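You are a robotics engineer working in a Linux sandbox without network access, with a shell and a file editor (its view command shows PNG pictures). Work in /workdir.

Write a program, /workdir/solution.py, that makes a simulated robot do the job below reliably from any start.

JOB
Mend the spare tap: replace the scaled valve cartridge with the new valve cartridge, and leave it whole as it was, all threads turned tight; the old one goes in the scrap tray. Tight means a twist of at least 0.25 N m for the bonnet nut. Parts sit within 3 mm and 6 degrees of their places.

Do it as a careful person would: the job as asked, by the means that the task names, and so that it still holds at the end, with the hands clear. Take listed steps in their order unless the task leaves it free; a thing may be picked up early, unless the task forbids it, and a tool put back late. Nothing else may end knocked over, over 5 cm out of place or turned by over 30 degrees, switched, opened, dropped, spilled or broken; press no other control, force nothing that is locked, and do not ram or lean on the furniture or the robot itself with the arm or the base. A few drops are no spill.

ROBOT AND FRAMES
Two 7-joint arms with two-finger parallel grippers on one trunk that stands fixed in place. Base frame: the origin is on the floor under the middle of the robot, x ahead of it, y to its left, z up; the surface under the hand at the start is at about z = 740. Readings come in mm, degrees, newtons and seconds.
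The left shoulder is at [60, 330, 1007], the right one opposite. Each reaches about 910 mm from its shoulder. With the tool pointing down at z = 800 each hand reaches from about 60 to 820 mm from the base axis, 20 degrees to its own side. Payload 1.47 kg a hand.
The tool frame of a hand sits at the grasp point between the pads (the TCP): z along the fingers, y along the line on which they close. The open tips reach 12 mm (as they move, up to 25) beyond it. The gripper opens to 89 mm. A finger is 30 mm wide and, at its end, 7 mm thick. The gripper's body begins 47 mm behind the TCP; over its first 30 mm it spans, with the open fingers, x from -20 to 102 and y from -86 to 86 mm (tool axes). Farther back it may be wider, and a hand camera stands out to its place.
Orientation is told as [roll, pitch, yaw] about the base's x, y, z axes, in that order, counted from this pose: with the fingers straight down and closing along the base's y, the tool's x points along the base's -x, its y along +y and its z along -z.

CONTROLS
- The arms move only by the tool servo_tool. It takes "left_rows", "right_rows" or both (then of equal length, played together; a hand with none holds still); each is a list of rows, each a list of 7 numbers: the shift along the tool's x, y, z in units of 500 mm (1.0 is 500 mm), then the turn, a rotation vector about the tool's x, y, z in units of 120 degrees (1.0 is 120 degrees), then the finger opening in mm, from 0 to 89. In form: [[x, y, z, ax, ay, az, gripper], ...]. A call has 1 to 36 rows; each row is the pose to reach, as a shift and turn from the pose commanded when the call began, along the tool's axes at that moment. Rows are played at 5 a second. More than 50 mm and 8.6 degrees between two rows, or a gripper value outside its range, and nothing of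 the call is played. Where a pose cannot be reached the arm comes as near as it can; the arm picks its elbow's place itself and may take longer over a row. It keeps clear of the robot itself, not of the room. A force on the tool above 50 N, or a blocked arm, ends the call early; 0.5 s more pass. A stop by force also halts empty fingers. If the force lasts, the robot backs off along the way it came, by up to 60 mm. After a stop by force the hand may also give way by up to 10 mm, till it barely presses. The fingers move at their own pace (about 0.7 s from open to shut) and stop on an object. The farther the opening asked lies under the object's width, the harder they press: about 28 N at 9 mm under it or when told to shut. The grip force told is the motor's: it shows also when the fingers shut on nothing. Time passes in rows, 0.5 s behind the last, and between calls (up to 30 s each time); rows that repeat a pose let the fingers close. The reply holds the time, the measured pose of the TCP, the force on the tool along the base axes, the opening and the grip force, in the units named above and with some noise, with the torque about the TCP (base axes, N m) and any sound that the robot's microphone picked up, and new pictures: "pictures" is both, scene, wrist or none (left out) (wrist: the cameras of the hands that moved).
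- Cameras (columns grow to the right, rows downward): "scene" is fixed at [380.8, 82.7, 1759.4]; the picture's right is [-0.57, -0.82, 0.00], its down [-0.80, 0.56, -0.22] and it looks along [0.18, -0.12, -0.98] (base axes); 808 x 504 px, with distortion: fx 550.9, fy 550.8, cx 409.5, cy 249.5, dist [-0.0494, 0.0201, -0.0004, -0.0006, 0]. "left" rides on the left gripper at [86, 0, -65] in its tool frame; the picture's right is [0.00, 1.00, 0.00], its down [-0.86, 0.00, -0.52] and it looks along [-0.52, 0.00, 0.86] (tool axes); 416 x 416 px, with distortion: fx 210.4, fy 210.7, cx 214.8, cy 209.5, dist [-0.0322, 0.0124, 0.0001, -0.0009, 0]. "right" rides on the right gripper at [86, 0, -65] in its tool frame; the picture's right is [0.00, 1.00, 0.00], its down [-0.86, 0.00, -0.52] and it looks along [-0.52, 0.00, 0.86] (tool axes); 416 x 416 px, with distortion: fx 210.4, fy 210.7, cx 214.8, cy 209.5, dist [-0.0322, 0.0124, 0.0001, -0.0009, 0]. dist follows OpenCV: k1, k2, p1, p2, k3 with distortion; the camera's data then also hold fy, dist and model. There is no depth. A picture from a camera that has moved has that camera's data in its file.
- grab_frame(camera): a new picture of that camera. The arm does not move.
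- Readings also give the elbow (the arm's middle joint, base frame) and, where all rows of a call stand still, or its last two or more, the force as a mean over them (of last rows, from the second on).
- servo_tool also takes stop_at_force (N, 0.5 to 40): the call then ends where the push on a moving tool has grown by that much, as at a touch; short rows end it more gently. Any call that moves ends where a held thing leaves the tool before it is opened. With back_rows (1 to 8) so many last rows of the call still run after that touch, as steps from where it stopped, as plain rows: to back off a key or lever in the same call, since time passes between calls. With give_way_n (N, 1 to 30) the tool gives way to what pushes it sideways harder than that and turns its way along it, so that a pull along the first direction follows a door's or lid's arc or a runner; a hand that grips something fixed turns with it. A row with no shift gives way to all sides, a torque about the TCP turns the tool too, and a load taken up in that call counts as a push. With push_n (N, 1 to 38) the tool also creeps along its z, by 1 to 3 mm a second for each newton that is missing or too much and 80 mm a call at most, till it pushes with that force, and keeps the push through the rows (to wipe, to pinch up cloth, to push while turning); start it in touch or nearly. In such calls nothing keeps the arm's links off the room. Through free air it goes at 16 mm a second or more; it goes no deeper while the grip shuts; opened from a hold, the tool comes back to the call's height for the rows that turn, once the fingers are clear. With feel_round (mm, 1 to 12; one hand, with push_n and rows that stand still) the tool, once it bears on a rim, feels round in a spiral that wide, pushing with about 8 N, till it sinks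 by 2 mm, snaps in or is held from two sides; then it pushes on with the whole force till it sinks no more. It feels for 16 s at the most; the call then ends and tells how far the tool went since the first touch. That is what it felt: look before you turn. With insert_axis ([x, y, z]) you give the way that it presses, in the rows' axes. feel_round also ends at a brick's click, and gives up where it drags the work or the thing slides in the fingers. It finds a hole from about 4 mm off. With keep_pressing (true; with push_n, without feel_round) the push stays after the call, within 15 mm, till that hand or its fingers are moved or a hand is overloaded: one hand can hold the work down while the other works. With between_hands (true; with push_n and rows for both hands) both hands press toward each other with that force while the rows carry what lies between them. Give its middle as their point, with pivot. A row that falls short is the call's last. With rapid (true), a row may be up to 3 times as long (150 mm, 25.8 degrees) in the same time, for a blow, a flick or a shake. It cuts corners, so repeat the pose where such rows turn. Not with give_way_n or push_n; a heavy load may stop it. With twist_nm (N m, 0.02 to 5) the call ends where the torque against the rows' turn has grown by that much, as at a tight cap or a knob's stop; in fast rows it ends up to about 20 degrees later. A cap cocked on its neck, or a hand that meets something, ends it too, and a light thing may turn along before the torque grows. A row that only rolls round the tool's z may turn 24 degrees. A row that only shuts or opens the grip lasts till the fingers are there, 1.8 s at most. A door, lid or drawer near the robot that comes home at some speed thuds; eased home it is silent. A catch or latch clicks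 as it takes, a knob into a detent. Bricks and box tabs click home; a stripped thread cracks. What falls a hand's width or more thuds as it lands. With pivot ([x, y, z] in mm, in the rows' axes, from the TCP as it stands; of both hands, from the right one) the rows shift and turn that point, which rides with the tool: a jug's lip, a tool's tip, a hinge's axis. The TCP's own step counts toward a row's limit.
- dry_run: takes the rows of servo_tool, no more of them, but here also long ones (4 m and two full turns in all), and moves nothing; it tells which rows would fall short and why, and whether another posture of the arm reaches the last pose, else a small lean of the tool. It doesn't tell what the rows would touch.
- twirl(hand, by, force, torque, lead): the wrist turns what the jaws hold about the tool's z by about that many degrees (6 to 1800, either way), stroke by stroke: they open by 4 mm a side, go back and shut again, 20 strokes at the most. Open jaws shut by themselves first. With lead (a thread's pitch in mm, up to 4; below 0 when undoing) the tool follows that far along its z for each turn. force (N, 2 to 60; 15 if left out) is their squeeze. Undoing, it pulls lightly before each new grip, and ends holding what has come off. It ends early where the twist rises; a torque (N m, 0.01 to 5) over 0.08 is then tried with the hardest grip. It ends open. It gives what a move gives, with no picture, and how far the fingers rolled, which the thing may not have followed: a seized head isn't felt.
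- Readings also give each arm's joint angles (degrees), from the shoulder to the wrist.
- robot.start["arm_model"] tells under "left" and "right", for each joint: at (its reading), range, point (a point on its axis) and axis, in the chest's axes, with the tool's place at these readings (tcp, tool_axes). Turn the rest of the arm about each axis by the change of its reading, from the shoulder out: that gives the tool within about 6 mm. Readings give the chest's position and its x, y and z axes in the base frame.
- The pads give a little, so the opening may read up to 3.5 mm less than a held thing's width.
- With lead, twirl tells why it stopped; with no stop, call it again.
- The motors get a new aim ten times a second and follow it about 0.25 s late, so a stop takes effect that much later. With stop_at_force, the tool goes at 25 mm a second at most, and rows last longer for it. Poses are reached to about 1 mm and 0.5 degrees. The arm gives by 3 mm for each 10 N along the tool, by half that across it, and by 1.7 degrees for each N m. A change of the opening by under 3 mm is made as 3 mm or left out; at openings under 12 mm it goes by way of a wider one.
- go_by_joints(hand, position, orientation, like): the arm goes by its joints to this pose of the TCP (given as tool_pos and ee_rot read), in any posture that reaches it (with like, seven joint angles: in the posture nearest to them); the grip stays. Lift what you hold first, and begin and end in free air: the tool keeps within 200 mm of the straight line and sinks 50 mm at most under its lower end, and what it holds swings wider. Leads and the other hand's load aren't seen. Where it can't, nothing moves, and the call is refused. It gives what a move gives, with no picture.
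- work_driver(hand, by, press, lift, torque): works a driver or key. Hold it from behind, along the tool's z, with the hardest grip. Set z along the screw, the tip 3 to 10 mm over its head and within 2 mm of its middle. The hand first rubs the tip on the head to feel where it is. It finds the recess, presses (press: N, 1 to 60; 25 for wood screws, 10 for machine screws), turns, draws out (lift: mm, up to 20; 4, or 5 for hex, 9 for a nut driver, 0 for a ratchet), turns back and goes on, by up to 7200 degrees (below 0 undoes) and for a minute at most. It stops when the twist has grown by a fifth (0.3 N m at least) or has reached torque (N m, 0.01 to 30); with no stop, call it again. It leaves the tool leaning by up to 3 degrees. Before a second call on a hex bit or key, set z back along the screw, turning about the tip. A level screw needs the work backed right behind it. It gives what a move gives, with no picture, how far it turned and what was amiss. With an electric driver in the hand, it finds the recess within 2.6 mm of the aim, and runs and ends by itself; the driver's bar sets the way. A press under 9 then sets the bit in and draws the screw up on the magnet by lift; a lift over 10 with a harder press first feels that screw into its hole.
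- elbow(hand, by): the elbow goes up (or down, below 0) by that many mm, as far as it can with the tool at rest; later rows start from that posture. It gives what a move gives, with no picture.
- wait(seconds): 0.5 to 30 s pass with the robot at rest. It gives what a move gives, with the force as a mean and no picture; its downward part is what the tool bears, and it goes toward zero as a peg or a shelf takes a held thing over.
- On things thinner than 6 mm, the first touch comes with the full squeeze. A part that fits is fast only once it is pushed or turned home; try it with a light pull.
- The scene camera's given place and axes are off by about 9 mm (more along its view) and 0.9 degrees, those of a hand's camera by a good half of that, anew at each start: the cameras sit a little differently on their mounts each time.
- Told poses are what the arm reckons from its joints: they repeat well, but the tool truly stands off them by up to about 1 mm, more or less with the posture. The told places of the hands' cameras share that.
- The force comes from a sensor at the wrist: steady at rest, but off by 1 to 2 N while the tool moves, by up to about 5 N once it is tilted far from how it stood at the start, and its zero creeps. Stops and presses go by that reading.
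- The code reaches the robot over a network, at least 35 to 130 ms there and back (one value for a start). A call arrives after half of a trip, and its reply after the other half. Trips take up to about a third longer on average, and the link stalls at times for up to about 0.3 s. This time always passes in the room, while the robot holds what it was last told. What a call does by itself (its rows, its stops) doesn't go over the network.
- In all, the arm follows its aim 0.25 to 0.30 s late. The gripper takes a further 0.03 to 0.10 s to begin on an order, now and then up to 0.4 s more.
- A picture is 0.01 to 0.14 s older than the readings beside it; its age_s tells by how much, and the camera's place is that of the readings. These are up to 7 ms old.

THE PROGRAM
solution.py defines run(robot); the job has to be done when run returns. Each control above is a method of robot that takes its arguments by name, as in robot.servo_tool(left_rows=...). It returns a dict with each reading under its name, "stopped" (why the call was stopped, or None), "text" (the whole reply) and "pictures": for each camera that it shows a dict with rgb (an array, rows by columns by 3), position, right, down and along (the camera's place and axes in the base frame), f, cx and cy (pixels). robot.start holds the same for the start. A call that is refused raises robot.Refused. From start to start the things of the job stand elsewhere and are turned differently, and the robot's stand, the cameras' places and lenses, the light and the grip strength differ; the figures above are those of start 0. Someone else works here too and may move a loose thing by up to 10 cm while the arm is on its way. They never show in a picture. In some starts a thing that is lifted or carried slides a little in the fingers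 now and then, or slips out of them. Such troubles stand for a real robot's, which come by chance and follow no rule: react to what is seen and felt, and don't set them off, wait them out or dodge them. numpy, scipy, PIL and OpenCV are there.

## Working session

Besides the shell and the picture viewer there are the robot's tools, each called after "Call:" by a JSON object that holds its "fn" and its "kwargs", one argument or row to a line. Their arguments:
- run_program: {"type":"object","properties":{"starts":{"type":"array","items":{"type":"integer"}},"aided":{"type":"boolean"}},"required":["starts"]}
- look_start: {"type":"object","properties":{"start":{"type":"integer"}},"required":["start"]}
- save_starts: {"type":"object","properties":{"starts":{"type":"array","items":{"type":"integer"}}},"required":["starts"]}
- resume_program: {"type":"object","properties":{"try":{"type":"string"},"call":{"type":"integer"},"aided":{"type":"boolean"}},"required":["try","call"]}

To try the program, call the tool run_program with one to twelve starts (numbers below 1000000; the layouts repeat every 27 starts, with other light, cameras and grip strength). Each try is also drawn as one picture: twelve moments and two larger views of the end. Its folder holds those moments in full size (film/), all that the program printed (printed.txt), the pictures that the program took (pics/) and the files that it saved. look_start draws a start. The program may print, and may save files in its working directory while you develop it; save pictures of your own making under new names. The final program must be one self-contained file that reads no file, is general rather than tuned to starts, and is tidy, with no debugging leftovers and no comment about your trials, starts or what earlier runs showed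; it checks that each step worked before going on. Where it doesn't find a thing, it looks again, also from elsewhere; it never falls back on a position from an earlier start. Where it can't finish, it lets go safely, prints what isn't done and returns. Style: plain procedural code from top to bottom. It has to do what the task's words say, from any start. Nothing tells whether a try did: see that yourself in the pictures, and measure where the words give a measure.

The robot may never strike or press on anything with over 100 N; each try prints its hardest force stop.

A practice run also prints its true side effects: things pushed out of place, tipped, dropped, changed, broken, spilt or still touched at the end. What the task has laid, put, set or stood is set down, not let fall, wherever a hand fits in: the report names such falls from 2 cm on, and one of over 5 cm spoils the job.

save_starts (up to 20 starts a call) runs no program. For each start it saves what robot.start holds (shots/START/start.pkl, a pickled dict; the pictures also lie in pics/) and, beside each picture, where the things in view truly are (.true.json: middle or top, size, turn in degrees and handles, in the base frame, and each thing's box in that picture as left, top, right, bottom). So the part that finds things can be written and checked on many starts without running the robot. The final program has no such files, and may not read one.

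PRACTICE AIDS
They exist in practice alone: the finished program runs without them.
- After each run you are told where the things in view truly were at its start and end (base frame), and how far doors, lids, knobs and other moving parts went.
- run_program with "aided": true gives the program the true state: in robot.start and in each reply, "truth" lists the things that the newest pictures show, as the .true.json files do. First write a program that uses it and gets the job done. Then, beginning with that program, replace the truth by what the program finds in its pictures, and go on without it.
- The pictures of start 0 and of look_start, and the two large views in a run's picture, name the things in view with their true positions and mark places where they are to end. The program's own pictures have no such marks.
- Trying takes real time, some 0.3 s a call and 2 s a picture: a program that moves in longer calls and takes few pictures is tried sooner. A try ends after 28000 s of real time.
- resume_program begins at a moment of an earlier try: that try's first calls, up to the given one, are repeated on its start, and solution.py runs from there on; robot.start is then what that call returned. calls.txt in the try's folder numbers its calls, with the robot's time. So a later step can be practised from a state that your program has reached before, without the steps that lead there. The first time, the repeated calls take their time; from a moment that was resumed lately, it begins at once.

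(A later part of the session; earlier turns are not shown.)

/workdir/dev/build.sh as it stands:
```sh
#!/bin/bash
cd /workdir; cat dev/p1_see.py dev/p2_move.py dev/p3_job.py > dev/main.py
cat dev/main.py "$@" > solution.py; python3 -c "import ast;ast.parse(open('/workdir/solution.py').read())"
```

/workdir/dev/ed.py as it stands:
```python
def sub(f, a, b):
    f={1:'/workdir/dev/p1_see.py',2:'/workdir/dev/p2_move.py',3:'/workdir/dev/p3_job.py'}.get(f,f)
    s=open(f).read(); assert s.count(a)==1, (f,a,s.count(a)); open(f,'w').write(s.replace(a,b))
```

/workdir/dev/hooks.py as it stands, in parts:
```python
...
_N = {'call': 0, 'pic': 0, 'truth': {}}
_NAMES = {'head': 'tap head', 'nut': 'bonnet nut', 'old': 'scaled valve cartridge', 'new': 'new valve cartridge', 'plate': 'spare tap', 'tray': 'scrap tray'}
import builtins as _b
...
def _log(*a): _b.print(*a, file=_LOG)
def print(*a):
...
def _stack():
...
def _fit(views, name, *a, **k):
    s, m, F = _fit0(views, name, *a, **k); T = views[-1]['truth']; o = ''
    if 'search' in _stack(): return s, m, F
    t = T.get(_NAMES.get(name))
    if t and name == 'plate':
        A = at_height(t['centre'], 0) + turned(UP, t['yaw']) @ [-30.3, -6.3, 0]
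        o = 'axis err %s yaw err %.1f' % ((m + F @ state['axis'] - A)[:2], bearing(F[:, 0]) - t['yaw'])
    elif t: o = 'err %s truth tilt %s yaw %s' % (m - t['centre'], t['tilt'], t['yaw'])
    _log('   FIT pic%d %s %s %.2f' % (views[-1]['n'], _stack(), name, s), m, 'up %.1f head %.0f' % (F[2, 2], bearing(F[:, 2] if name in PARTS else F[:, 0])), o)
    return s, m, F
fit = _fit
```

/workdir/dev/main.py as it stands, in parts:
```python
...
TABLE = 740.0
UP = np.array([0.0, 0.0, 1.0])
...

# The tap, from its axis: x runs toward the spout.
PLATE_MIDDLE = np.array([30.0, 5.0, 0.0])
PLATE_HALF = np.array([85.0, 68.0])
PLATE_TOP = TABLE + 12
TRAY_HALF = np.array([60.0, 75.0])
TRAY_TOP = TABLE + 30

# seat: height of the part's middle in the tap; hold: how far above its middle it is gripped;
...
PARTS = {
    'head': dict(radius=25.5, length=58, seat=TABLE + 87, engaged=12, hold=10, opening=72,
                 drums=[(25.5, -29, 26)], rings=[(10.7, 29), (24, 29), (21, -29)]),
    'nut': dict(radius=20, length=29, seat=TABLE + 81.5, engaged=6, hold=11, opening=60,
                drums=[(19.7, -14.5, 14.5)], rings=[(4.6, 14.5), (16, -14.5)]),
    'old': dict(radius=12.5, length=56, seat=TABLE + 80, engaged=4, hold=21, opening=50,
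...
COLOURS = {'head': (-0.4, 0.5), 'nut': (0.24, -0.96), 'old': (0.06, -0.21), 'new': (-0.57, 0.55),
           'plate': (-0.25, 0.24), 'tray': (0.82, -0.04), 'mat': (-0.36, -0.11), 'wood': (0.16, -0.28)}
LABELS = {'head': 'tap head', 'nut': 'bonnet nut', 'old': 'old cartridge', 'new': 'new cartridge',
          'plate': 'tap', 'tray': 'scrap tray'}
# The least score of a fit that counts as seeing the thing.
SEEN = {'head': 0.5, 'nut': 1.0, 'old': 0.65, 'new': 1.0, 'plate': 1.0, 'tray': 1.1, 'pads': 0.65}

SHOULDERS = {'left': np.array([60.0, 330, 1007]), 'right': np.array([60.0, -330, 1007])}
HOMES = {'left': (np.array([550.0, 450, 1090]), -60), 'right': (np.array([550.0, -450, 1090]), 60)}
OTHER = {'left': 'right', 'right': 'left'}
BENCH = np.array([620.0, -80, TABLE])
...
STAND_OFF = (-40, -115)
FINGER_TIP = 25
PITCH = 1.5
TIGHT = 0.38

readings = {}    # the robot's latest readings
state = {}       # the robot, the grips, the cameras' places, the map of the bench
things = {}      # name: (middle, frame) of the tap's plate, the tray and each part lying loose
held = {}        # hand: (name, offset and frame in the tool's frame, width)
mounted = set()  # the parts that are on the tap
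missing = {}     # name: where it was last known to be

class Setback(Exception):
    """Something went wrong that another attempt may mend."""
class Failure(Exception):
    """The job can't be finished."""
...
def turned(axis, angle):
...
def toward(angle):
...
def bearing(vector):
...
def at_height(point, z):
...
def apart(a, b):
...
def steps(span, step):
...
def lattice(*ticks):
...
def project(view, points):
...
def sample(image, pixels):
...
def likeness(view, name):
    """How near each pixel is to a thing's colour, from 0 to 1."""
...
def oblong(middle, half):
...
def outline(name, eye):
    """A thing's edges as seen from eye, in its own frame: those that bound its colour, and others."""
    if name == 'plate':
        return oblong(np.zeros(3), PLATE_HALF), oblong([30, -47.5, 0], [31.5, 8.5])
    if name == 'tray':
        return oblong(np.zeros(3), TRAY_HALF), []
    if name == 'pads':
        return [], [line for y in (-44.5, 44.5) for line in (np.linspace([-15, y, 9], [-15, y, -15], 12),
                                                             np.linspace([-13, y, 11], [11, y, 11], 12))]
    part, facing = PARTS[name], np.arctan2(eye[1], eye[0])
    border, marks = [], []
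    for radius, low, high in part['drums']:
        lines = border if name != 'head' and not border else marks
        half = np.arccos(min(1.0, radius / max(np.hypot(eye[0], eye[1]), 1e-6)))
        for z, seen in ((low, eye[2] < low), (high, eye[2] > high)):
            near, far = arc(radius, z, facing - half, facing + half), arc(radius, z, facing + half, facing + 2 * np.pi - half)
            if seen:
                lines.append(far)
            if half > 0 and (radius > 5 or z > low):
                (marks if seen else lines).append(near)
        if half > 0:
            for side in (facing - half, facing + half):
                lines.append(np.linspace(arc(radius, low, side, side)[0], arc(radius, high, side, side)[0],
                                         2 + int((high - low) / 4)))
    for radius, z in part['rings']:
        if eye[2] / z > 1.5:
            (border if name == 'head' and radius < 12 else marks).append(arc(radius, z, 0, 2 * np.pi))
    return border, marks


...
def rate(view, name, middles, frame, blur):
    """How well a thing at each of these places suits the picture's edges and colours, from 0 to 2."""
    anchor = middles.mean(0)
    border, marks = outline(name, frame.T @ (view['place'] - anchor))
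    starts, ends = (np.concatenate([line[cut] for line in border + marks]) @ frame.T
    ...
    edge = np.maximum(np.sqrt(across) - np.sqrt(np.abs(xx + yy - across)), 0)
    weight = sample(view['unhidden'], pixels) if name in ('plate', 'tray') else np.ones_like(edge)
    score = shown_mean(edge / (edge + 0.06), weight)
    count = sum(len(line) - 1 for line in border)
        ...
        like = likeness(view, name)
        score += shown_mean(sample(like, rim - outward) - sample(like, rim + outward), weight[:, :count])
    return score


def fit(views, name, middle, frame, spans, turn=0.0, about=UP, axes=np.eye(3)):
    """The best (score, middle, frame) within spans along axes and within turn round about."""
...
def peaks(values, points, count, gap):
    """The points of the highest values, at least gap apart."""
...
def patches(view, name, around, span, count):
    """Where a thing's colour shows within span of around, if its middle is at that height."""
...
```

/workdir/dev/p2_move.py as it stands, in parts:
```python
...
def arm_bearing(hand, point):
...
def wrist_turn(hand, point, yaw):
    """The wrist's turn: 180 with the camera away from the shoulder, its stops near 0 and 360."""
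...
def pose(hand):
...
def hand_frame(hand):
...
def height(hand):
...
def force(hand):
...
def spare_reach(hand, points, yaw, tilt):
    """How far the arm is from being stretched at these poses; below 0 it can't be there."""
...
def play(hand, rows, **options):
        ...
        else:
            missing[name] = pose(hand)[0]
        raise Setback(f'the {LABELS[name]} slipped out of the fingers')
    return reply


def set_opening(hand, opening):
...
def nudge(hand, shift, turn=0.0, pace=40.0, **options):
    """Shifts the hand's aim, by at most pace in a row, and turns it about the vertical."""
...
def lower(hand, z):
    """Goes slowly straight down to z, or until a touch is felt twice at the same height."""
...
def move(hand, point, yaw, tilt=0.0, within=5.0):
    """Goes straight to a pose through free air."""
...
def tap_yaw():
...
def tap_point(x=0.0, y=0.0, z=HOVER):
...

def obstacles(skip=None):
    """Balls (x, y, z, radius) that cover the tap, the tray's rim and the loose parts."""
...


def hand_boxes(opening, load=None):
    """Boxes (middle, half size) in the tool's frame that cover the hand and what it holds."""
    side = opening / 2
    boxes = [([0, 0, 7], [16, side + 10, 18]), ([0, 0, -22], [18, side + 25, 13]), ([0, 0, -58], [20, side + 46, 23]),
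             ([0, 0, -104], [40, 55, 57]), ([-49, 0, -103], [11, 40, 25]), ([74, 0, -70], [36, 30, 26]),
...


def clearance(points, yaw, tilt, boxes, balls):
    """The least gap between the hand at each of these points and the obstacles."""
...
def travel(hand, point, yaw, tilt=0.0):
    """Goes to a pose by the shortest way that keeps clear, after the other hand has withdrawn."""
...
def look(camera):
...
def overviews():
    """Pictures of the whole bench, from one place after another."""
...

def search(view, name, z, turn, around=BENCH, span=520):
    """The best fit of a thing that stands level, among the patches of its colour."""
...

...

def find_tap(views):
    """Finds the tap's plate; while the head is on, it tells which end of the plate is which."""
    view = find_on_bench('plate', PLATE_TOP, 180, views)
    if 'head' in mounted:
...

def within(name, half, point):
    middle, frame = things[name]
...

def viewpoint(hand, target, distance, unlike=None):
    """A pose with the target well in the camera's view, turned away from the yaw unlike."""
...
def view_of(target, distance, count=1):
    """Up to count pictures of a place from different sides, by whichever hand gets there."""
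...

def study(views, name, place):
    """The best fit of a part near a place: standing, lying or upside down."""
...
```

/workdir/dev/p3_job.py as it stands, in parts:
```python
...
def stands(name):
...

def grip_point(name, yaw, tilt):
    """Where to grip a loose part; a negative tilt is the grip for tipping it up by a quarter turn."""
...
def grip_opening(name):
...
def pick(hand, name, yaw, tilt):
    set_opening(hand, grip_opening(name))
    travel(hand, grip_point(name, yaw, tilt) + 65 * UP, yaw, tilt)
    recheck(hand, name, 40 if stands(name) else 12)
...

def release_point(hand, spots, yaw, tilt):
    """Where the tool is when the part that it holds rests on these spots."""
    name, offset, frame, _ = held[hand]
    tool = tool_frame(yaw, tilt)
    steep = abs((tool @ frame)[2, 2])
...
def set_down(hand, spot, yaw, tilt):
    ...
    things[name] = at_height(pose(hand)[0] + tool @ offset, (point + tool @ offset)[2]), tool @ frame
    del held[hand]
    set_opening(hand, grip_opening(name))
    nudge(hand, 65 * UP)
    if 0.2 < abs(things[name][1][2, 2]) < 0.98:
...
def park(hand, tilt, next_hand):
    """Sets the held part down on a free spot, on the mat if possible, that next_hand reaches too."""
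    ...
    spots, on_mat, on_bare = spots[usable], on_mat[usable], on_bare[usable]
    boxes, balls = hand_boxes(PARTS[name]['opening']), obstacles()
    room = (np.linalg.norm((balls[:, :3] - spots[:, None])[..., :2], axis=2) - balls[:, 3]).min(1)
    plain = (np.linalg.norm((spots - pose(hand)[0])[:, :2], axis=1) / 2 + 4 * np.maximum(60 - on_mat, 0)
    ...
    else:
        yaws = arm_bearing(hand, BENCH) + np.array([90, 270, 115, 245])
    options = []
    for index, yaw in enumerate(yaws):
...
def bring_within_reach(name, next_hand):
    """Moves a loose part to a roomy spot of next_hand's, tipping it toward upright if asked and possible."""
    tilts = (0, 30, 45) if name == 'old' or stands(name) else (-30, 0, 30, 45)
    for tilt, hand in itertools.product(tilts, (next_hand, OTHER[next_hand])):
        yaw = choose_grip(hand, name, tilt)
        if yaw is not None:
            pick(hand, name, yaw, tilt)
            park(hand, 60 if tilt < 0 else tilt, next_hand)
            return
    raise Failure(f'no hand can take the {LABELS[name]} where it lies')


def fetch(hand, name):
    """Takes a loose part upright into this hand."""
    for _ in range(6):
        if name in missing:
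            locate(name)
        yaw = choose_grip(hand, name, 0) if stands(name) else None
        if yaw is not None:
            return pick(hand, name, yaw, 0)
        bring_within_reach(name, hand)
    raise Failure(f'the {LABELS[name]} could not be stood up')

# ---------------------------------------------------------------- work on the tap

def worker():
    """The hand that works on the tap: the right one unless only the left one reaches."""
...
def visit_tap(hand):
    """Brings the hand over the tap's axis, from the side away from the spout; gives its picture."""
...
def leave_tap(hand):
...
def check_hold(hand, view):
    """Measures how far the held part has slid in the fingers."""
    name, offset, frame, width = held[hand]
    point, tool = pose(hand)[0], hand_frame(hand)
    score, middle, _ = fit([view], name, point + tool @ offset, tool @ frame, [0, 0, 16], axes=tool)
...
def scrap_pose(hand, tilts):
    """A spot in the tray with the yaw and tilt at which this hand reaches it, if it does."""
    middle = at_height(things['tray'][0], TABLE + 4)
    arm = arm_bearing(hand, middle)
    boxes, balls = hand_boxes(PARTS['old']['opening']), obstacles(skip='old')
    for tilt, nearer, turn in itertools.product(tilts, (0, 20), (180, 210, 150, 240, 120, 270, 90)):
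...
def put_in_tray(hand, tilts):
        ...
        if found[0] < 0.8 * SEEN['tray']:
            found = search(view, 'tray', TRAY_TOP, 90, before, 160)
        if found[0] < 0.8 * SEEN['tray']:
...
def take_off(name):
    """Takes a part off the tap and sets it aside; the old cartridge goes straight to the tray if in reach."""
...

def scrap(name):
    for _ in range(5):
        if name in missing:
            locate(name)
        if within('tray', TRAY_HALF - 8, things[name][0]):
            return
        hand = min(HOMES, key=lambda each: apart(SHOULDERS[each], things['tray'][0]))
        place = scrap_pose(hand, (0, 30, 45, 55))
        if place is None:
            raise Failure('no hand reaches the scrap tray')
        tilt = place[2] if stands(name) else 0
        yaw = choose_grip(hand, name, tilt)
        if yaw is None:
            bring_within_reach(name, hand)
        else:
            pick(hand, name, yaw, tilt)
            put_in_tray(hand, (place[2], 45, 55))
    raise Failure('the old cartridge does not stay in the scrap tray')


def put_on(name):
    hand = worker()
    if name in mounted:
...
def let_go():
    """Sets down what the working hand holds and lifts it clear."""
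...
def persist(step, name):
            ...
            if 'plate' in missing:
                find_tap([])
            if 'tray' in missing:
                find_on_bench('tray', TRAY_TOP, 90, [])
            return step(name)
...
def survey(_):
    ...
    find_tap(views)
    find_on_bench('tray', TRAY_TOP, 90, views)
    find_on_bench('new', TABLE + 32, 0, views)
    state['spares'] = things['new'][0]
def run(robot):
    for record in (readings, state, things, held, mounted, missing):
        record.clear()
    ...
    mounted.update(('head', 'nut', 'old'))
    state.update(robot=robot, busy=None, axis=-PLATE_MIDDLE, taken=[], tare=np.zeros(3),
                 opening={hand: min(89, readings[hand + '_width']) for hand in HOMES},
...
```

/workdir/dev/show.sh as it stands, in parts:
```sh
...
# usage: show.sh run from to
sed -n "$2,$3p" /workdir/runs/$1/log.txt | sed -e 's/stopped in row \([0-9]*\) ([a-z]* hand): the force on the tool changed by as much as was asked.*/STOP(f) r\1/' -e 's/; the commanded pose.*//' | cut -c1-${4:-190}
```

```bash
cd /workdir/dev; python3 - <<'E'
from ed import sub
import re
sub(1,'''# The tap, from its axis: x runs toward the spout.
PLATE_MIDDLE = np.array([30.0, 5.0, 0.0])
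PLATE_HALF = np.array([85.0, 68.0])
PLATE_TOP = TABLE + 12
TRAY_HALF = np.array([60.0, 75.0])
TRAY_TOP = TABLE + 30
''','''# The middle of the tap's plate, from the tap's axis: x runs toward the spout.
PLATE_MIDDLE = np.array([30.0, 5.0, 0.0])
# half: half of the length and width; top: height of the rim; floor: height of what bears things.
OBLONGS = {'plate': dict(half=np.array([85.0, 68]), top=TABLE + 12, floor=TABLE + 12),
           'tray': dict(half=np.array([60.0, 75]), top=TABLE + 30, floor=TABLE + 4),
           'spares': dict(half=np.array([112.5, 135]), top=TABLE + 12, floor=TABLE + 4)}
''')
sub(1,"""           'plate': (-0.25, 0.24), 'tray': (0.82, -0.04), 'mat': (-0.36, -0.11), 'wood': (0.16, -0.28)}""",
"""           'plate': (-0.25, 0.24), 'tray': (0.82, -0.04), 'spares': (-0.16, 0.06),
           'mat': (-0.36, -0.11), 'wood': (0.16, -0.28)}""")
sub(1,"""# The least score of a fit that counts as seeing the thing.
SEEN = {'head': 0.5, 'nut': 1.0, 'old': 0.65, 'new': 1.0, 'plate': 1.0, 'tray': 1.1, 'pads': 0.65}
""","""# The least score of a fit that counts as seeing the thing, and the score that leaves no doubt.
SEEN = {'head': 0.5, 'nut': 0.95, 'old': 0.65, 'new': 1.0, 'plate': 1.0, 'tray': 1.1, 'spares': 1.0, 'pads': 0.65}
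SURE = 1.15
""")
sub(1,"# name: (middle, frame) of the tap's plate, the tray and","# name: (middle, frame) of the tap's plate, the trays and")
sub(1,"""    if name == 'plate':
        return oblong(np.zeros(3), PLATE_HALF), oblong([30, -47.5, 0], [31.5, 8.5])
    if name == 'tray':
        return oblong(np.zeros(3), TRAY_HALF), []
""","""    if name in OBLONGS:
        label = oblong([30, -47.5, 0], [31.5, 8.5]) if name == 'plate' else []
        return oblong(np.zeros(3), OBLONGS[name]['half']), label
""")
sub(1,"if name in ('plate', 'tray') else np.ones_like","if name in OBLONGS else np.ones_like")
sub(1,"""weight[:, :count])
""","""weight[:, :count])
    if name == 'new':
        stem = project(view, middles[:, None] + np.outer([19, 22, 25], frame[:, 2]))
        score += 0.25 * sample(likeness(view, 'nut'), stem).mean(1)
""")
s=open('p2_move.py').read()
a=s.index('def obstacles('); b=s.index('def hand_boxes(')
s=s[:a]+'''def tap_balls():
    """Balls (x, y, z, radius) that cover the tap's body and spout."""
    local = [(0, 0, z, 28) for z in (25, 50, 70, 90)] + [(x, 0, 30, 16) for x in (40, 60, 80)]
    local += [(80, y, z, 9) for y, low in ((0, 50), (70, 150)) for z in range(low, 171, 15)]
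    local += [(80, 35 - 35 * np.cos(a), 170 + 35 * np.sin(a), 9) for a in np.linspace(0, np.pi, 9)]
    return np.array([[*tap_point(x, y, TABLE + z), radius] for x, y, z, radius in local])


def obstacles(skip=None):
    """Balls that cover the tap, the rims of its plate and of the trays, and the loose parts."""
    balls = list(tap_balls()) if 'plate' in things else [[*BENCH - 500 * UP, 0]]
    for name, (middle, frame) in things.items():
        if name in OBLONGS:
            rim = np.concatenate(oblong(-2 * UP, OBLONGS[name]['half'] - 2))
            balls += [[*middle + frame @ point, 2] for point in rim]
        elif name != skip:
            end = frame[:, 2] * max(PARTS[name]['length'] / 2 - 0.7 * PARTS[name]['radius'], 0)
            balls += [[*middle + end * side, PARTS[name]['radius'] * 1.1] for side in (-1, 0, 1)]
    return np.array(balls)


'''+s[b:]
a=s.index('def search('); b=s.index('def find_tap(')
s=s[:a]+'''def search(view, name, around=BENCH, span=520):
    """The best fit of the plate, a tray or the new cartridge in its holder, among the patches of its colour."""
    if name in OBLONGS:
        places = patches(view, name, at_height(around, OBLONGS[name]['top']), span, 4)
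        fits = [fit([view], name, place, np.eye(3), [55, 55, 0], 180 if name == 'plate' else 90) for place in places]
    else:
        places = patches(view, name, at_height(around, OBLONGS['spares']['floor'] + PARTS[name]['length'] / 2), span, 4)
        fits = [fit([view], name, place, np.eye(3), [15, 15, 0]) for place in places if apart(place, things['plate'][0]) > 90]
    return max(fits, key=lambda found: found[0], default=(0, None, None))


def find_on_bench(name, views=()):
    for view in itertools.chain(views, overviews()):
        score, middle, frame = search(view, name)
        if score > SEEN[name]:
            things[name] = middle, frame
            missing.pop(name, None)
            return view
    raise Failure(f'the {LABELS[name]} was not found')


'''+s[b:]
s=s.replace("def find_tap(views):","def find_tap(views=()):").replace("find_on_bench('plate', PLATE_TOP, 180, views)","find_on_bench('plate', views)")
a=s.index('def within('); b=s.index('def viewpoint(')
s=s[:a]+'''def lies_in(name, point, margin=0.0):
    """Whether a point is over the plate or a tray, by a margin from its rim."""
    middle, frame = things[name]
    return bool((np.abs((frame.T @ (point - middle))[:2]) < OBLONGS[name]['half'] - margin).all())


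def floor_at(point):
    return next((OBLONGS[name]['floor'] for name in OBLONGS if name in things and lies_in(name, point)), TABLE)


'''+s[b:]
a=s.index('def study(')
s=s[:a]+'''def study(views, name, place, span):
    """The best fit of a part near a place: standing, lying or upside down, but not within the tap."""
    part, floor, tap = PARTS[name], floor_at(place), tap_balls()
    ways = [(part['length'] / 2, np.eye(3), 0)]
    ways += [(part['radius'], turned(UP, angle) @ turned([0, 1, 0], 90), 45) for angle in (0, 90, 180, 270)]
    if name in ('head', 'nut'):
        ways.append((part['length'] / 2, turned([0, 1, 0], 180), 0))
    fits = [fit(views, name, at_height(place, floor + z), frame, [span, span, 0], turn) for z, frame, turn in ways]
    fits = [found for found in fits if (np.linalg.norm(tap[:, :3] - found[1], axis=1) > tap[:, 3]).all()]
    return max(fits, key=lambda found: found[0], default=(0, place, None))


def changes(view, before):
    """Places where the bench differs between two pictures of the fixed camera."""
    gap = view['logs'] - before['logs']
    gap = np.linalg.norm(gap - np.median(gap, (0, 1)), axis=2)
    points = lattice(steps(330, 4), steps(560, 4), [18])[:, :, 0] + BENCH
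    return peaks(cv2.GaussianBlur(sample(gap, project(view, points)), (0, 0), 3) - 0.08, points, 10, 50)


def parts_near(point, distance):
    return [name for name in PARTS if name in things and apart(things[name][0], point) < distance]


def measure_trays(point):
    """Takes a close look at the trays that are near a point."""
    for name, around in (('tray', things['tray'][0]), ('spares', state['spares'])):
        if apart(point, around) < np.hypot(*OBLONGS[name]['half']) + 70 and (name == 'tray' or name not in things):
            for view in view_of(around, 330):
                found = fit([view], name, at_height(around, OBLONGS[name]['top']), np.eye(3), [60, 60, 0], 90)
                if found[0] > SEEN[name]:
                    things[name] = found[1:]


def sightings(name):
    """Close looks at the places where a missing part may be, the likeliest first."""
    tried = []
    for view in overviews():
        places = patches(view, name, BENCH + 20 * UP, 520, 3)
        if view['fixed']:
            places += changes(view, state['first view'])
        guesses = [study([view], name, place, 25) for place in places]
        guesses.sort(key=lambda guess: 0.4 * len(parts_near(guess[1], 35)) + apart(guess[1], missing[name]) / 2000 - guess[0])
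        for _, place, _ in guesses[:5 if view['fixed'] else 2]:
            if all(apart(place, each) > 30 for each in tried):
                tried.append(place)
                views = view_of(place, 200, 2)
                if views:
                    yield study(views, name, place, 45)[:2], views


def locate(name):
    """Finds a part that has been moved or has fallen, and how it lies."""
    best, place = SEEN[name], None
    for (score, middle), close_views in sightings(name):
        if score > max(best, SURE * bool(parts_near(middle, 30))):
            best, place, views = score, middle, close_views
        if best > SURE:
            break
    if place is None:
        raise Failure(f'the {LABELS[name]} was not found')
    for other in parts_near(place, PARTS[name]['radius'] + 12):
        missing[other] = things.pop(other)[0]
    measure_trays(place)
    things[name] = study(views, name, place, 25)[1:]
    del missing[name]
'''
s=s.replace("[16, side + 10, 18]","[16, side + 8, 18]")
open('p2_move.py','w').write(s)

s=open('p3_job.py').read()
a=s.index('def grip_point('); b=s.index('def release_point(')
s=s[:a]+'''def grip_point(name, yaw, tilt, shift):
    """Where to grip a loose part; a negative tilt is the grip for tipping it up by a quarter turn."""
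    part, (middle, frame) = PARTS[name], things[name]
    lying = abs(frame[2, 2]) < 0.5
    rise = 0 if lying else part['hold'] * (1 if tilt == 0 else 0.45)
    fingers = FINGER_TIP * np.cos(np.radians(tilt)) + 15 * abs(np.sin(np.radians(tilt)))
    if tilt < 0:
        shift -= max(0, 29 - (part['length'] / 2 if lying else part['radius']))
    return at_height(middle, max(middle[2] + rise, floor_at(middle) + fingers + 1)) + shift * toward(yaw)


def grip_width(name, frame, yaw):
    """A part's width between the fingers: its length if they take it by its ends."""
    return PARTS[name]['length'] if abs(frame[:, 2] @ toward(yaw + 90)) > 0.7 else 2 * PARTS[name]['radius']


def choose_grip(hand, name, tilt, shifts):
    """The best (yaw, tilt, shift) at which this hand can take a loose part, if there is one."""
    middle, frame = things[name]
    liked = arm_bearing(hand, middle) + 180 if tilt else tap_yaw() + bearing(frame[:, 0]) * (name == 'head')
    if abs(frame[2, 2]) > 0.5:
        yaws = liked + np.arange(0, 360, 15)
    else:
        yaws = bearing(frame[:, 2]) + np.array([180] if tilt < 0 else [180, 0, 90, 270])
    balls, options = obstacles(skip=name), []
    for yaw, shift in itertools.product(yaws, shifts):
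        way = grip_point(name, yaw, tilt, shift) + np.outer([0, 15, 35, 65], UP)
        gap = clearance(way, yaw, tilt, hand_boxes(grip_width(name, frame, yaw) + SLACK), balls).min()
        failed = any(apart(place, middle) < 10 and abs(toward(yaw) @ toward(angle)) > 0.9 for place, angle in state['missed'])
        if gap > 0 and not failed and spare_reach(hand, way, yaw, tilt).min() > 0 and 25 < wrist_turn(hand, middle, yaw) < 335:
            cost = abs((yaw - liked + 180) % 360 - 180) + 5 * abs(shift) - 20 * min(gap, 15)
            options.append((cost + 200 * abs(frame[:, 2] @ toward(yaw + 90)), (yaw, tilt, shift)))
    return min(options, default=(0, None))[1]


def recheck(hand, name, span):
    """Looks at a loose part once more and notes where it is; gives how far off it was."""
    before, frame = things[name]
    score, middle, frame = fit([look(hand)], name, before, frame, [span, span, 0], 0 if abs(frame[2, 2]) > 0.5 else 15)
    if score < SEEN[name] * (1.8 if name == 'head' and stands(name) else 0.85):
        missing[name] = things.pop(name)[0]
        raise Setback(f'the {LABELS[name]} is not where it was')
    things[name] = middle, frame
    return apart(before, middle)


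def take_hold(hand, name, middle, frame):
    """Shuts the fingers on a part and tells whether they hold it."""
    state['tare'], opening = force(hand), state['opening'][hand]
    set_opening(hand, 0)
    width, tool = readings[hand + '_width'], hand_frame(hand)
    if not -4 < width - grip_width(name, frame, pose(hand)[1]) < 2:
        set_opening(hand, opening)
        return False
    held[hand] = name, tool.T @ (middle - pose(hand)[0]) * [1, 0, 1], tool.T @ frame, width
    return True


def pick(hand, name, tilt, shifts=(0, 9, -9)):
    """Takes a loose part with this tilt; tells whether this hand has a way to do so."""
    for _ in range(3):
        grip = choose_grip(hand, name, tilt, shifts)
        if grip is None:
            return False
        yaw = grip[0]
        set_opening(hand, grip_width(name, things[name][1], yaw) + SLACK)
        travel(hand, grip_point(name, *grip) + 65 * UP, yaw, tilt)
        if recheck(hand, name, 40 if stands(name) else 12) < 6:
            break
    point = grip_point(name, *grip)
    move(hand, point + 65 * UP, yaw, tilt, within=1.5)
    lower(hand, point[2])
    blocked = height(hand) > point[2] + 6
    if not blocked and stands(name):
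        recheck(hand, name, 6)
        move(hand, at_height(grip_point(name, *grip), height(hand)), yaw, tilt, within=1)
    if blocked or not take_hold(hand, name, *things[name]):
        missing[name] = things.pop(name)[0]
        state['missed'].append((missing[name], yaw))
        raise Setback(f'the fingers missed the {LABELS[name]}')
    del things[name]
    nudge(hand, 45 * UP)
    return True


'''+s[b:]
s=s.replace('''    name, offset, frame, _ = held[hand]
    point = release_point''','''    name, offset, frame, width = held[hand]
    point = release_point''').replace("    set_opening(hand, grip_opening(name))\n    nudge(hand, 65","    set_opening(hand, width + SLACK)\n    nudge(hand, 65")
s=s.replace("boxes, balls = hand_boxes(PARTS[name]['opening']), obstacles()\n    room","boxes, balls = hand_boxes(held[hand][3] + SLACK), obstacles()\n    room")
s=s.replace("""        yaws = arm_bearing(hand, BENCH) + np.array([90, 270, 115, 245])
""","""        endwise = abs(held[hand][2][1, 2]) > 0.7
        yaws = arm_bearing(hand, BENCH) + np.array([180, 155, 205] if endwise else [90, 270, 115, 245])
""")
a=s.index('    for tilt, hand in itertools.product(tilts, (next_hand'); b=s.index('# ---------------------------------------------------------------- work on the tap')
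s=s[:a]+'''    for tilt, hand in itertools.product(tilts, (next_hand, OTHER[next_hand])):
        if pick(hand, name, tilt):
            return park(hand, 60 if tilt < 0 else tilt, next_hand)
    raise Failure(f'no hand can take the {LABELS[name]} where it lies')


def fetch(hand, name):
    """Takes a loose part upright into this hand."""
    for _ in range(7):
        if name in missing:
            locate(name)
        if stands(name) and pick(hand, name, 0, shifts=[0]):
            return
        bring_within_reach(name, hand)
    raise Failure(f'the {LABELS[name]} could not be stood up')


'''+s[b:]
s=s.replace("middle = at_height(things['tray'][0], TABLE + 4)","middle = at_height(things['tray'][0], OBLONGS['tray']['floor'])")
s=s.replace("boxes, balls = hand_boxes(PARTS['old']['opening']), obstacles(skip='old')","boxes, balls = hand_boxes(PARTS['old']['length'] + SLACK), obstacles(skip='old')")
s=s.replace("found = search(view, 'tray', TRAY_TOP, 90, before, 160)","found = search(view, 'tray', before, 160)")
a=s.index('def scrap(name):'); b=s.index('def put_on(')
s=s[:a]+'''def scrap(name):
    """Sets the old cartridge down in the tray; one that has fallen in is picked up and set down again."""
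    for _ in range(5):
        if name in missing:
            locate(name)
        inside = lies_in('tray', things[name][0])
        if inside and name not in fallen:
            return
        hand = min(HOMES, key=lambda each: apart(SHOULDERS[each], things['tray'][0]))
        place = scrap_pose(hand, (0, 30, 45, 55))
        if place is None:
            raise Failure('no hand reaches the scrap tray')
        if any(pick(hand, name, tilt) for tilt in ([place[2]] if stands(name) else [0, place[2]])):
            put_in_tray(hand, (place[2], 45, 55))
        elif inside:
            return
        else:
            bring_within_reach(name, hand)
    raise Failure('the old cartridge does not stay in the scrap tray')


'''+s[b:]
s=s.replace("    del held[hand]\n    set_opening(hand, width","    del held[hand]\n    fallen.discard(name)\n    set_opening(hand, width")
s=s.replace("find_tap([])","find_tap()").replace("find_on_bench('tray', TRAY_TOP, 90, [])","find_on_bench('tray')").replace("find_on_bench('tray', TRAY_TOP, 90, views)","find_on_bench('tray', views)").replace("find_on_bench('new', TABLE + 32, 0, views)","find_on_bench('new', views)")
s=s.replace("(readings, state, things, held, mounted, missing)","(readings, state, things, held, mounted, fallen, missing)").replace("taken=[], tare","taken=[], missed=[], tare")
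open('p3_job.py','w').write(s)
sub(1,"missing = {} ","fallen = set()   # the parts that have fallen and have not been set down since\nmissing = {} ")
sub(1,"FINGER_TIP = 25\n","FINGER_TIP = 25\nSLACK = 15\n")
sub(2,"            missing[name] = pose(hand)[0]\n","            missing[name] = pose(hand)[0]\n            fallen.add(name)\n")
sub('hooks.py',"if 'search' in _stack(): return s, m, F","if 'search' in _stack() or 'study' in _stack(): return s, m, F")
open('hooks.py','a').write('''_study0 = study
def _study(views, name, *a):
    s, m, F = _study0(views, name, *a); t = views[-1]['truth'].get(_NAMES[name])
    if F is not None: _log('   STUDY pic%d n%d %s %.2f' % (views[-1]['n'], len(views), name, s), m, 'up %.1f head %.0f' % (F[2, 2], bearing(F[:, 2])), 'err %s truth tilt %s yaw %s' % (m - t['centre'], t['tilt'], t['yaw']) if t else '')
    return s, m, F
study = _study
''')
sub('hooks.py',"'tray': 'scrap tray'}","'tray': 'scrap tray', 'spares': 'spares tray'}")
E
grep -n "PLATE_TOP\|TRAY_TOP\|TRAY_HALF\|PLATE_HALF\|within(\|grip_opening" p*.py
cat > hooks_cycle.py <<'E'

# ---- development: repeated falls and recoveries
_rng = np.random.default_rng()
_ARM = {'name': None, 'left': 0}
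_play0 = play
def _play(hand, rows, **o):
    f = _sys._getframe(1)
    if hand in held and held[hand][0] == _ARM['name'] and not o and f.f_code.co_name in ('move', 'nudge') and len(rows) > 1:
        if _ARM['left'] < len(rows) - 1:
            name = _ARM['name']; _ARM['name'] = None
            k = _ARM['left']; w = held[hand][3]
            rows = rows[:k] + [(p, F, w + 5) for p, F, _ in rows[k:k + 2]]
            rows += [(*rows[-1][:2], w + 5), (*rows[-1][:2], 0)]
            print('DROP %s at %s' % (name, rows[k][0]))
        else: _ARM['left'] -= len(rows) - 1
    return _play0(hand, rows, **o)
play = _play
def _tour(name):
    hand = worker(); fetch(hand, name); visit_tap(hand); leave_tap(hand); park(hand, 0, hand)
def _mend(name):
    hand = worker()
    if name in mounted: return take_off(name)
    fetch(hand, name); park(hand, 0, hand)
_persist0 = persist
def _persist(step, name):
    if step is scrap:
        lost = set()
        for n in _CYCLE:
            if n in lost: continue
            t0 = readings['clock']; _ARM.update(name=n, left=int(_rng.integers(0, 12)))
            try:
                try:
                    while _ARM['name']: _tour(n)
                except Setback as e:
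                    _log('Setback', e); _ARM['name'] = None; let_go()
                _persist0(scrap if n == 'old' else _mend, n)
                print('RECOVERED %s in %.0f s' % (n, readings['clock'] - t0))
            except Failure as e:
                print('LOST %s: %s' % (n, e)); lost.add(n); _ARM['name'] = None
                try: let_go()
                except Exception as e: print('let_go', e)
    return _persist0(step, name)
persist = _persist
_CYCLE = ['head', 'nut', 'new', 'old'] * 2
E
cd ..; dev/build.sh dev/hooks.py dev/hooks_cycle.py; python3 dev/t4.py | tail -4
```

```text
0 1.4 [ 669.7 -290.8  752.5] 10.217021599360345 0.2502422332763672
90 0.79 [ 653.4 -276.4  752.5] 102.66910678320683 0.237290620803833
180 1.24 [ 652.9 -293.8  752.5] -169.78297840063965 0.24069476127624512
270 0.85 [ 654.8 -293.2  752.5] -81.00902099256292 0.24056196212768555
```

```bash
cd /workdir/dev; python3 - <<'E'
from ed import sub
sub('hooks_cycle.py',"def _tour(name):\n","def _tour(name):\n    if name == 'old':\n        bring_within_reach('old', 'left'); return scrap('old')\n")
E
cd ..; dev/build.sh dev/hooks.py dev/hooks_cycle.py
```

```text
(no output)
```

Call:
{"fn": "run_program", "kwargs": {
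  "starts": [14,15,16,17],
  "aided": true
}}

```text
start 14: the program ran to its end; ended at 1021 s after 552 calls; force stops 0; side effects: none; picture: runs/020_start14/film.png
truly, at the start (base frame, mm): spare tap middle [672.0, -69.0, 845.0], turned -62.0 degrees; new valve cartridge middle [748.0, -316.0, 772.0], turned 83.0 degrees; tap head middle [653.0, -45.0, 827.0], turned -62.0 degrees; scrap top [773.0, 142.0, 744.0], turned -67.0 degrees
truly, at the end (base frame, mm): spare tap middle [672.0, -68.0, 845.0], turned -62.0 degrees; new valve cartridge middle [653.0, -45.0, 820.0], turned -156.0 degrees; bonnet nut middle [726.0, -56.0, 770.0], turned -145.0 degrees; tap head middle [500.0, -79.0, 769.0], turned 75.0 degrees; scaled valve cartridge middle [769.0, 142.0, 772.0], turned -55.0 degrees; scrap top [773.0, 142.0, 744.0], turned -67.0 degrees; red tea towel middle [786.0, 376.0, 762.0], its own corners [[826.0, 358.0, 741.0], [881.0, 289.0, 784.0], [726.0, 351.0, 741.0], [786.0, 493.0, 741.0]], 21% lying open; spares tray middle [775.0, -349.0, 746.0], turned -97.0 degrees
[#142] DROP head at [510.9 -73.4 849.5]
[#168] RECOVERED head in 62 s
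[#178] DROP nut at [508.1  14.9 833.8]
[#209] RECOVERED nut in 81 s
[#222] DROP new at [ 561.4 -157.8  899.5]
[#274] RECOVERED new in 118 s
[#301] DROP old at [ 460.1 -218.7  800.1]
[#335] RECOVERED old in 121 s
[#348] DROP head at [522.3 -68.8 874.6]
[#375] RECOVERED head in 81 s
[#389] DROP nut at [625.4 -49.7 900. ]
[#401] LOST nut: no hand can take the bonnet nut where it lies
[#410] DROP new at [ 548.9 -198.7  862.6]
[#457] RECOVERED new in 119 s
[#485] DROP old at [610.6  91.4 827.6]
[#516] RECOVERED old in 110 s
[#548] Stopped: no hand can take the bonnet nut where it lies. Not done: screw the bonnet nut on tight; press the tap head on.

start 15: the program ran to its end; ended at 1455 s after 794 calls; force stops 0; side effects: none; picture: runs/020_start15/film.png
truly, at the start (base frame, mm): spare tap middle [588.0, -37.0, 845.0], turned -89.0 degrees; new valve cartridge middle [680.0, -254.0, 772.0], turned 81.0 degrees; tap head middle [581.0, -7.0, 827.0], turned -89.0 degrees; scrap top [725.0, 231.0, 744.0], turned -79.0 degrees
truly, at the end (base frame, mm): spare tap middle [588.0, -37.0, 845.0], turned -89.0 degrees; tap head middle [581.0, -7.0, 827.0], turned -106.0 degrees; scaled valve cartridge middle [725.0, 222.0, 757.0], turned 81.0 degrees; scrap top [725.0, 231.0, 744.0], turned -79.0 degrees; red tea towel middle [736.0, 426.0, 762.0], its own corners [[776.0, 408.0, 741.0], [831.0, 339.0, 784.0], [676.0, 401.0, 741.0], [736.0, 543.0, 741.0]], 21% lying open; spares tray middle [705.0, -288.0, 746.0], turned -99.0 degrees; scrap tray middle [725.0, 231.0, 755.0], turned -79.0 degrees
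[#144] DROP head at [450.2  33.7 874.9]
[#233] RECOVERED head in 198 s
[#243] DROP nut at [482.9  86.1 856.1]
[#316] RECOVERED nut in 166 s
[#329] DROP new at [ 543.8 -224.6  899.7]
[#357] RECOVERED new in 70 s
[#382] DROP old at [469.4  42.5 849.9]
[#411] RECOVERED old in 100 s
[#422] DROP head at [408.1  93.7 833.1]
[#510] RECOVERED head in 199 s
[#520] DROP nut at [ 431.4 -172.2  833. ]
[#547] RECOVERED nut in 67 s
[#557] DROP new at [475.3 -35.2 881.1]
[#613] RECOVERED new in 120 s
[#624] DROP old at [630.4 179.1 887.5]
[#655] RECOVERED old in 82 s

start 16: the program ran to its end; ended at 1605 s after 862 calls; force stops 0; side effects: none; picture: runs/020_start16/film.png
truly, at the start (base frame, mm): spare tap middle [644.0, 15.0, 845.0], turned -95.0 degrees; new valve cartridge middle [596.0, -271.0, 772.0], turned 76.0 degrees; tap head middle [640.0, 46.0, 827.0], turned -95.0 degrees; scrap top [661.0, 206.0, 744.0], turned -98.0 degrees; spares tray middle [618.0, -308.0, 746.0], turned -104.0 degrees
truly, at the end (base frame, mm): spare tap middle [642.0, 11.0, 845.0], turned -92.0 degrees; new valve cartridge middle [636.0, 42.0, 820.0], turned -171.0 degrees; bonnet nut middle [637.0, 41.0, 822.0], turned -85.0 degrees; tap head middle [637.0, 41.0, 827.0], turned -148.0 degrees; scaled valve cartridge middle [629.0, 232.0, 757.0], turned -121.0 degrees; scrap top [660.0, 204.0, 744.0], turned -97.0 degrees; red tea towel middle [636.0, 425.0, 762.0], its own corners [[677.0, 407.0, 741.0], [731.0, 338.0, 784.0], [576.0, 401.0, 741.0], [637.0, 542.0, 741.0]], 21% lying open; spares tray middle [618.0, -308.0, 746.0], turned -104.0 degrees; scrap tray middle [660.0, 204.0, 755.0], turned -97.0 degrees
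[#9] Setback: the tap is out of the left hand's reach.
[#152] DROP head at [513.   95.2 874.8]
[#264] RECOVERED head in 257 s
[#278] DROP nut at [614.5  57.  900.5]
[#370] RECOVERED nut in 187 s
[#382] DROP new at [ 571.6 -207.8  855.8]
[#425] RECOVERED new in 100 s
[#450] DROP old at [482.5 139.3 886.9]
[#477] RECOVERED old in 93 s
[#489] DROP head at [500.3 140.8 800.8]
[#522] RECOVERED head in 93 s
[#536] DROP nut at [581.2  61.9 899.5]
[#626] RECOVERED nut in 209 s
[#636] DROP new at [510.2  47.2 892.7]
[#694] RECOVERED new in 139 s
[#704] DROP old at [610.6 152.4 839.4]
[#716] RECOVERED old in 50 s

start 17: the program ran to its end; ended at 998 s after 559 calls; force stops 0; side effects: st head on the floor; st valve old was dropped, not set down; picture: runs/020_start17/film.png
truly, at the start (base frame, mm): spare tap middle [680.0, -44.0, 845.0], turned -104.0 degrees; new valve cartridge middle [644.0, -308.0, 772.0], turned 93.0 degrees; tap head middle [681.0, -13.0, 827.0], turned -104.0 degrees; scrap top [610.0, 163.0, 744.0], turned -116.0 degrees; scrap tray middle [610.0, 163.0, 755.0], turned -116.0 degrees
truly, at the end (base frame, mm): spare tap middle [680.0, -44.0, 845.0], turned -104.0 degrees; new valve cartridge middle [360.0, -100.0, 768.0], turned 171.0 degrees; bonnet nut middle [440.0, -19.0, 754.0], turned 135.0 degrees; tap head middle [-211.0, 596.0, 29.0], turned 58.0 degrees; scaled valve cartridge middle [590.0, -36.0, 756.0], turned -67.0 degrees; scrap top [610.0, 163.0, 744.0], turned -116.0 degrees; red tea towel middle [686.0, 375.0, 762.0], its own corners [[727.0, 357.0, 741.0], [781.0, 288.0, 784.0], [626.0, 351.0, 741.0], [687.0, 492.0, 741.0]], 21% lying open; spares tray middle [675.0, -336.0, 746.0],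 turned -87.0 degrees
[#169] RECOVERED head in 56 s
[#178] DROP nut at [399.3 -20.  810.9]
[#205] RECOVERED nut in 61 s
[#218] DROP new at [570.5 -64.1 899.9]
[#261] RECOVERED new in 101 s
[#288] DROP old at [551.9  15.7 896.2]
[#302] LOST old: no hand can take the old cartridge where it lies
[#317] DROP head at [631.8  19.4 900.5]
[#390] Setback: the tap head is not where it was.
[#431] LOST head: no hand can take the tap head where it lies
[#445] DROP nut at [631.3  19.3 899.5]
[#500] RECOVERED nut in 136 s
[#510] DROP new at [533.4 -52.9 878.2]
[#556] RECOVERED new in 109 s
[#556] Stopped: no hand can take the old cartridge where it lies. Not done: put the old cartridge in the scrap tray; put the new cartridge in; screw the bonnet nut on tight; press the tap head on.
```

```bash
cd /workdir; sleep 5; cat > dev/seg.sh <<'E'
#!/bin/bash
# usage: seg.sh run fromcall tocall [width] : condensed log
awk -v a=$2 -v b=$3 '/^#[0-9]/{n=substr($1,2)+0} n>=a&&n<=b' /workdir/runs/$1/log.txt | grep -v "travel/move\|set_opening\|take_home\|STUDY pic[0-9]* n1 " | sed -e 's/stopped in row \([0-9]*\) ([a-z]* hand): the force on the tool changed by as much as was asked.*/STOP/' -e 's/; the commanded pose.*//' -e 's/|M[^|]*//' -e 's/bring_within_reach/bwr/' -e 's/ truth tilt/ tt/' | cut -c1-${4:-150}
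E
chmod +x dev/seg.sh; dev/seg.sh 020_start14 389 401; echo; dev/seg.sh 020_start17 288 302; echo; dev/seg.sh 020_start17 317 395; grep "see_tap" runs/020_start16/log.txt | awk '{print $2,$6,$7,$8,$13}' | tr '\n' ';' | cut -c1-1500
```

```text
#389 t703 r leave_tap/nudge 656.0 -45.4 900.0 | 0.1 0.1 -62.3 |F -0.2 -0.4 -0.8 |w 38.9 27.7  
DROP nut at [625.4 -49.7 900. ]
#390 t705 r leave_tap/move 593.9 -54.6 900.1 | -0.2 -0.1 -62.4 |F 0.0 0.2 0.5 |w 0.0 22.1  
Setback the bonnet nut slipped out of the fingers
   STUDY pic68 n2 nut 1.29 [726.6 -57.6 766.5] up 1.0 head 0 err [ 0.6 -1.6 -3.5] tt 180 yaw -145.0
   STUDY pic68 n2 nut 1.29 [726.6 -57.6 766.5] up 1.0 head 0 err [ 0.6 -1.6 -3.5] tt 180 yaw -145.0
LOST nut: no hand can take the bonnet nut where it lies

DROP old at [551.9  15.7 896.2]
Setback the old cartridge slipped out of the fingers
   STUDY pic47 n2 old 1.45 [591.8 -43.4 752.5] up 0.0 head 17 err [ 0.8 -0.4 -4.5] tt 80 yaw -44.0
   STUDY pic47 n2 old 1.45 [591.7 -43.4 752.5] up 0.0 head 17 err [ 0.7 -0.4 -4.5] tt 80 yaw -44.0
LOST old: no hand can take the old cartridge where it lies

#317 t524 r leave_tap/nudge 683.6 -13.4 901.0 | 0.3 0.0 -102.8 |F 0.0 -0.3 -0.5 |w 50.8 28.1  
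DROP head at [631.8  19.4 900.5]
#318 t526 r leave_tap/move 605.8 35.6 899.8 | -0.2 0.1 -103.6 |F 0.0 -0.3 0.0 |w 0.0 22.1  
Setback the tap head slipped out of the fingers
   STUDY pic56 n2 head 0.54 [638.2 -60.3 777.5] up 0.0 head 155 err [ 849.2 -656.3  748.5] tt 180 yaw 58.0
   STUDY pic58 n2 head 0.43 [637.3 -59.3 777.5] up 0.0 head -6 err [ 848.3 -655.3  748.5] tt 180 yaw 58.0
   STUDY pic62 n2 head 0.31 [388.5 -28.1 765.5] up 0.0 head 169 err [ 599.5 -624.1  736.5] tt 180 yaw 58.0
   STUDY pic68 n2 head 0.57 [ 873.4 -212.5  765.5] up 0.0 head -92 
   STUDY pic71 n2 head 0.52 [647.8 -59.9 777.5] up 0.0 head -101 
   STUDY pic68 n2 head 0.57 [ 873.4 -212.5  765.5] up 0.0 head -92 
   FIT pic72 bwr/pick/recheck head 0.53 [ 885.5 -210.9  765.5] up 0.0 head -83 
   FIT pic73 bwr/pick/recheck head 0.48 [ 893.9 -214.1  765.5] up 0.0 head -91 
   FIT pic74 bwr/pick/recheck head 0.41 [ 908.5 -210.8  765.5] up 0.0 head -75 
Setback: the tap head is not where it was.
#391 t664 r let_go/nudge 893.7 -215.3 847.4 | -0.4 45.1 178.5 |F -0.2 -0.7 -0.2 |w 72.8 0.1  
pic4 [642.2 15. 752. -94;pic5 [641.8 14.1 752. -94;pic6 [639.4 13.4 752. -95;pic8 [641.3 14.1 752. -95;pic9 [640.1 13. 752. -95;pic11 [642.4 13.6 752. -94;pic12 [640.4 13.2 752. -95;pic45 [641.5 14.3 752. -95;pic46 [640.2 13. 752. -95;pic100 [640. 10.2 752. -91;pic101 [638.7 8.8 752. -92;pic141 [639.8 9.4 752. -92;pic142 [638.5 9.1 752. -92;pic145 [640.7 9.7 752. -91;pic146 [638.5 8.8 752. -92;pic149 [641. 10.7 752. -90;pic150 [638.9 8.4 752. -92;
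```

```bash
cd /workdir; cat > dev/sc.py <<'E'
import sys,re,collections,numpy as np
T=collections.defaultdict(list)
for d in sys.argv[1:]:
    seen=set()
    for l in open(d+'/log.txt'):
        m=re.match(r'\s+STUDY pic(\d+) n2 (\w+) ([\d.]+) \[(.*?)\] up (\S+) head (\S+)( err \[(.*?)\] truth tilt (\S+) yaw (\S+))?',l)
        if m and m[1] not in seen:
            seen.add(m[1])
            e=np.linalg.norm(list(map(float,m[8].split()))[:2]) if m[7] else 999
            if e>30: T[m[2],'false'].append(m[3])
            else:
                tilt=float(m[9]); up=np.cos(np.radians(tilt)); bad=abs(up-float(m[5]))>0.5
                T[m[2],'up' if up>.7 else 'inv' if up<-.7 else 'lying'].append(m[3]+('!%s:%s'%(d[-2:],m[1]) if bad or e>5 else ''))
        m=re.match(r'\s+FIT pic(\d+) \S*recheck (\w+) ([\d.]+) \[(.*?)\] up (\S+) head (\S+)( err \[(.*?)\] truth tilt (\S+) yaw (\S+))?',l)
        if m:
            e=np.linalg.norm(list(map(float,m[8].split()))[:2]) if m[7] else 999
            up=float(m[5]); bad=m[7] and abs(np.cos(np.radians(float(m[9])))-up)>.5
            T[m[2],'re '+('false' if e>12 or bad else 'up' if up>.7 else 'inv' if up<-.7 else 'lying')].append(m[3])
for k in sorted(T):
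    v=sorted(T[k]); print(k,len(v),' '.join(v if len(v)<16 else [x for i,x in enumerate(v) if i<5 or i>len(v)-4 or '!' in x]))
E
python3 dev/sc.py runs/020_*; cat > dev/hf.py <<'E'
import sys,re
for d in sys.argv[1:]:
    for l in open(d+'/log.txt'):
        if l.startswith('#'):
            a=l.split('|'); F=list(map(float,a[2].split()[1:])); n=a[0].split()[3]
            if (max(abs(F[0]),abs(F[1]))>4.5 or abs(F[2])>7) and not re.search('pull|press_home|unscrew|screw_tight',n) or 'limit' in l or 'thud' in l and 0: print(d[-2:],l[:135])
E
python3 dev/hf.py runs/020_*; grep -c Setback runs/020_*/log.txt
```

```text
('head', 'false') 19 0.31 0.43 0.44 0.45 0.45 0.57 0.60 1.72
('head', 'lying') 3 0.59 0.85 0.90
('head', 're false') 9 0.26 0.41 0.48 0.53 1.13 1.28 1.32 1.62 1.71
('head', 're lying') 5 0.66 0.67 0.83 1.06 1.17
('head', 're up') 41 1.13 1.14 1.14 1.15 1.15 1.73 1.77 1.80
('head', 'up') 3 1.38 1.42 1.44
('new', 'false') 1 1.34
('new', 'lying') 6 1.40 1.53 1.56 1.63 1.65 1.73
('new', 're false') 8 1.46 1.56 1.57 1.58 1.58 1.59 1.60 1.99
('new', 're lying') 12 1.41 1.44 1.53 1.58 1.59 1.62 1.62 1.67 1.69 1.71 1.72 1.77
('new', 're up') 50 1.07 1.39 1.42 1.42 1.43 1.87 1.96 1.97
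('new', 'up') 1 1.60
('nut', 'false') 2 1.19 1.20
('nut', 'inv') 3 1.04!16:51 1.29!14:68 1.31!16:55
('nut', 'lying') 3 1.05!16:110 1.15 1.23
('nut', 're false') 14 1.10 1.27 1.29 1.30 1.30 1.31 1.31 1.32 1.32 1.32 1.36 1.42 1.44 1.45
('nut', 're lying') 9 1.22 1.22 1.23 1.30 1.34 1.35 1.36 1.38 1.45
('nut', 're up') 43 1.33 1.33 1.33 1.39 1.40 1.86 1.87 1.87
('nut', 'up') 3 1.27 1.40 1.47
('old', 'false') 1 1.58
('old', 'lying') 4 1.45 1.49 1.50 1.63
('old', 're false') 7 1.50 1.53 1.54 1.57 1.62 1.63 1.64
('old', 're lying') 6 1.44 1.52 1.52 1.53 1.54 1.58
('old', 're up') 30 1.48 1.50 1.51 1.54 1.55 1.71 1.71 1.73
('old', 'up') 2 1.62 1.67
16 #343 t635 r bring_within_reach/pick/move 563.4 106.2 766.4 | 0.1 0.2 -64.7 |F -0.5 7.2 -0.1 |M 0.13 0.09 0.22 |w 54.7 0.7  

16 #344 t636 r bring_within_reach/pick/move 563.4 106.2 766.5 | -0.2 0.3 -64.7 |F -0.6 9.6 -0.4 |M 0.17 0.08 0.28 |w 55.1 1.4  

16 #345 t636 r bring_within_reach/pick/move 563.1 106.3 766.2 | 0.2 0.2 -65.1 |F 0.7 12.7 -2.1 |M 0.22 0.13 0.4 |w 55.5 2.9  

16 #346 t638 r pick/take_hold/set_opening 565.9 106.3 769.0 | 0.7 0.0 -65.5 |F 2.7 11.9 0.8 |M 0.21 0.0 0.29 |w 39.9 28.0  

runs/020_start14/log.txt:8
runs/020_start15/log.txt:8
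runs/020_start16/log.txt:9
runs/020_start17/log.txt:8
```

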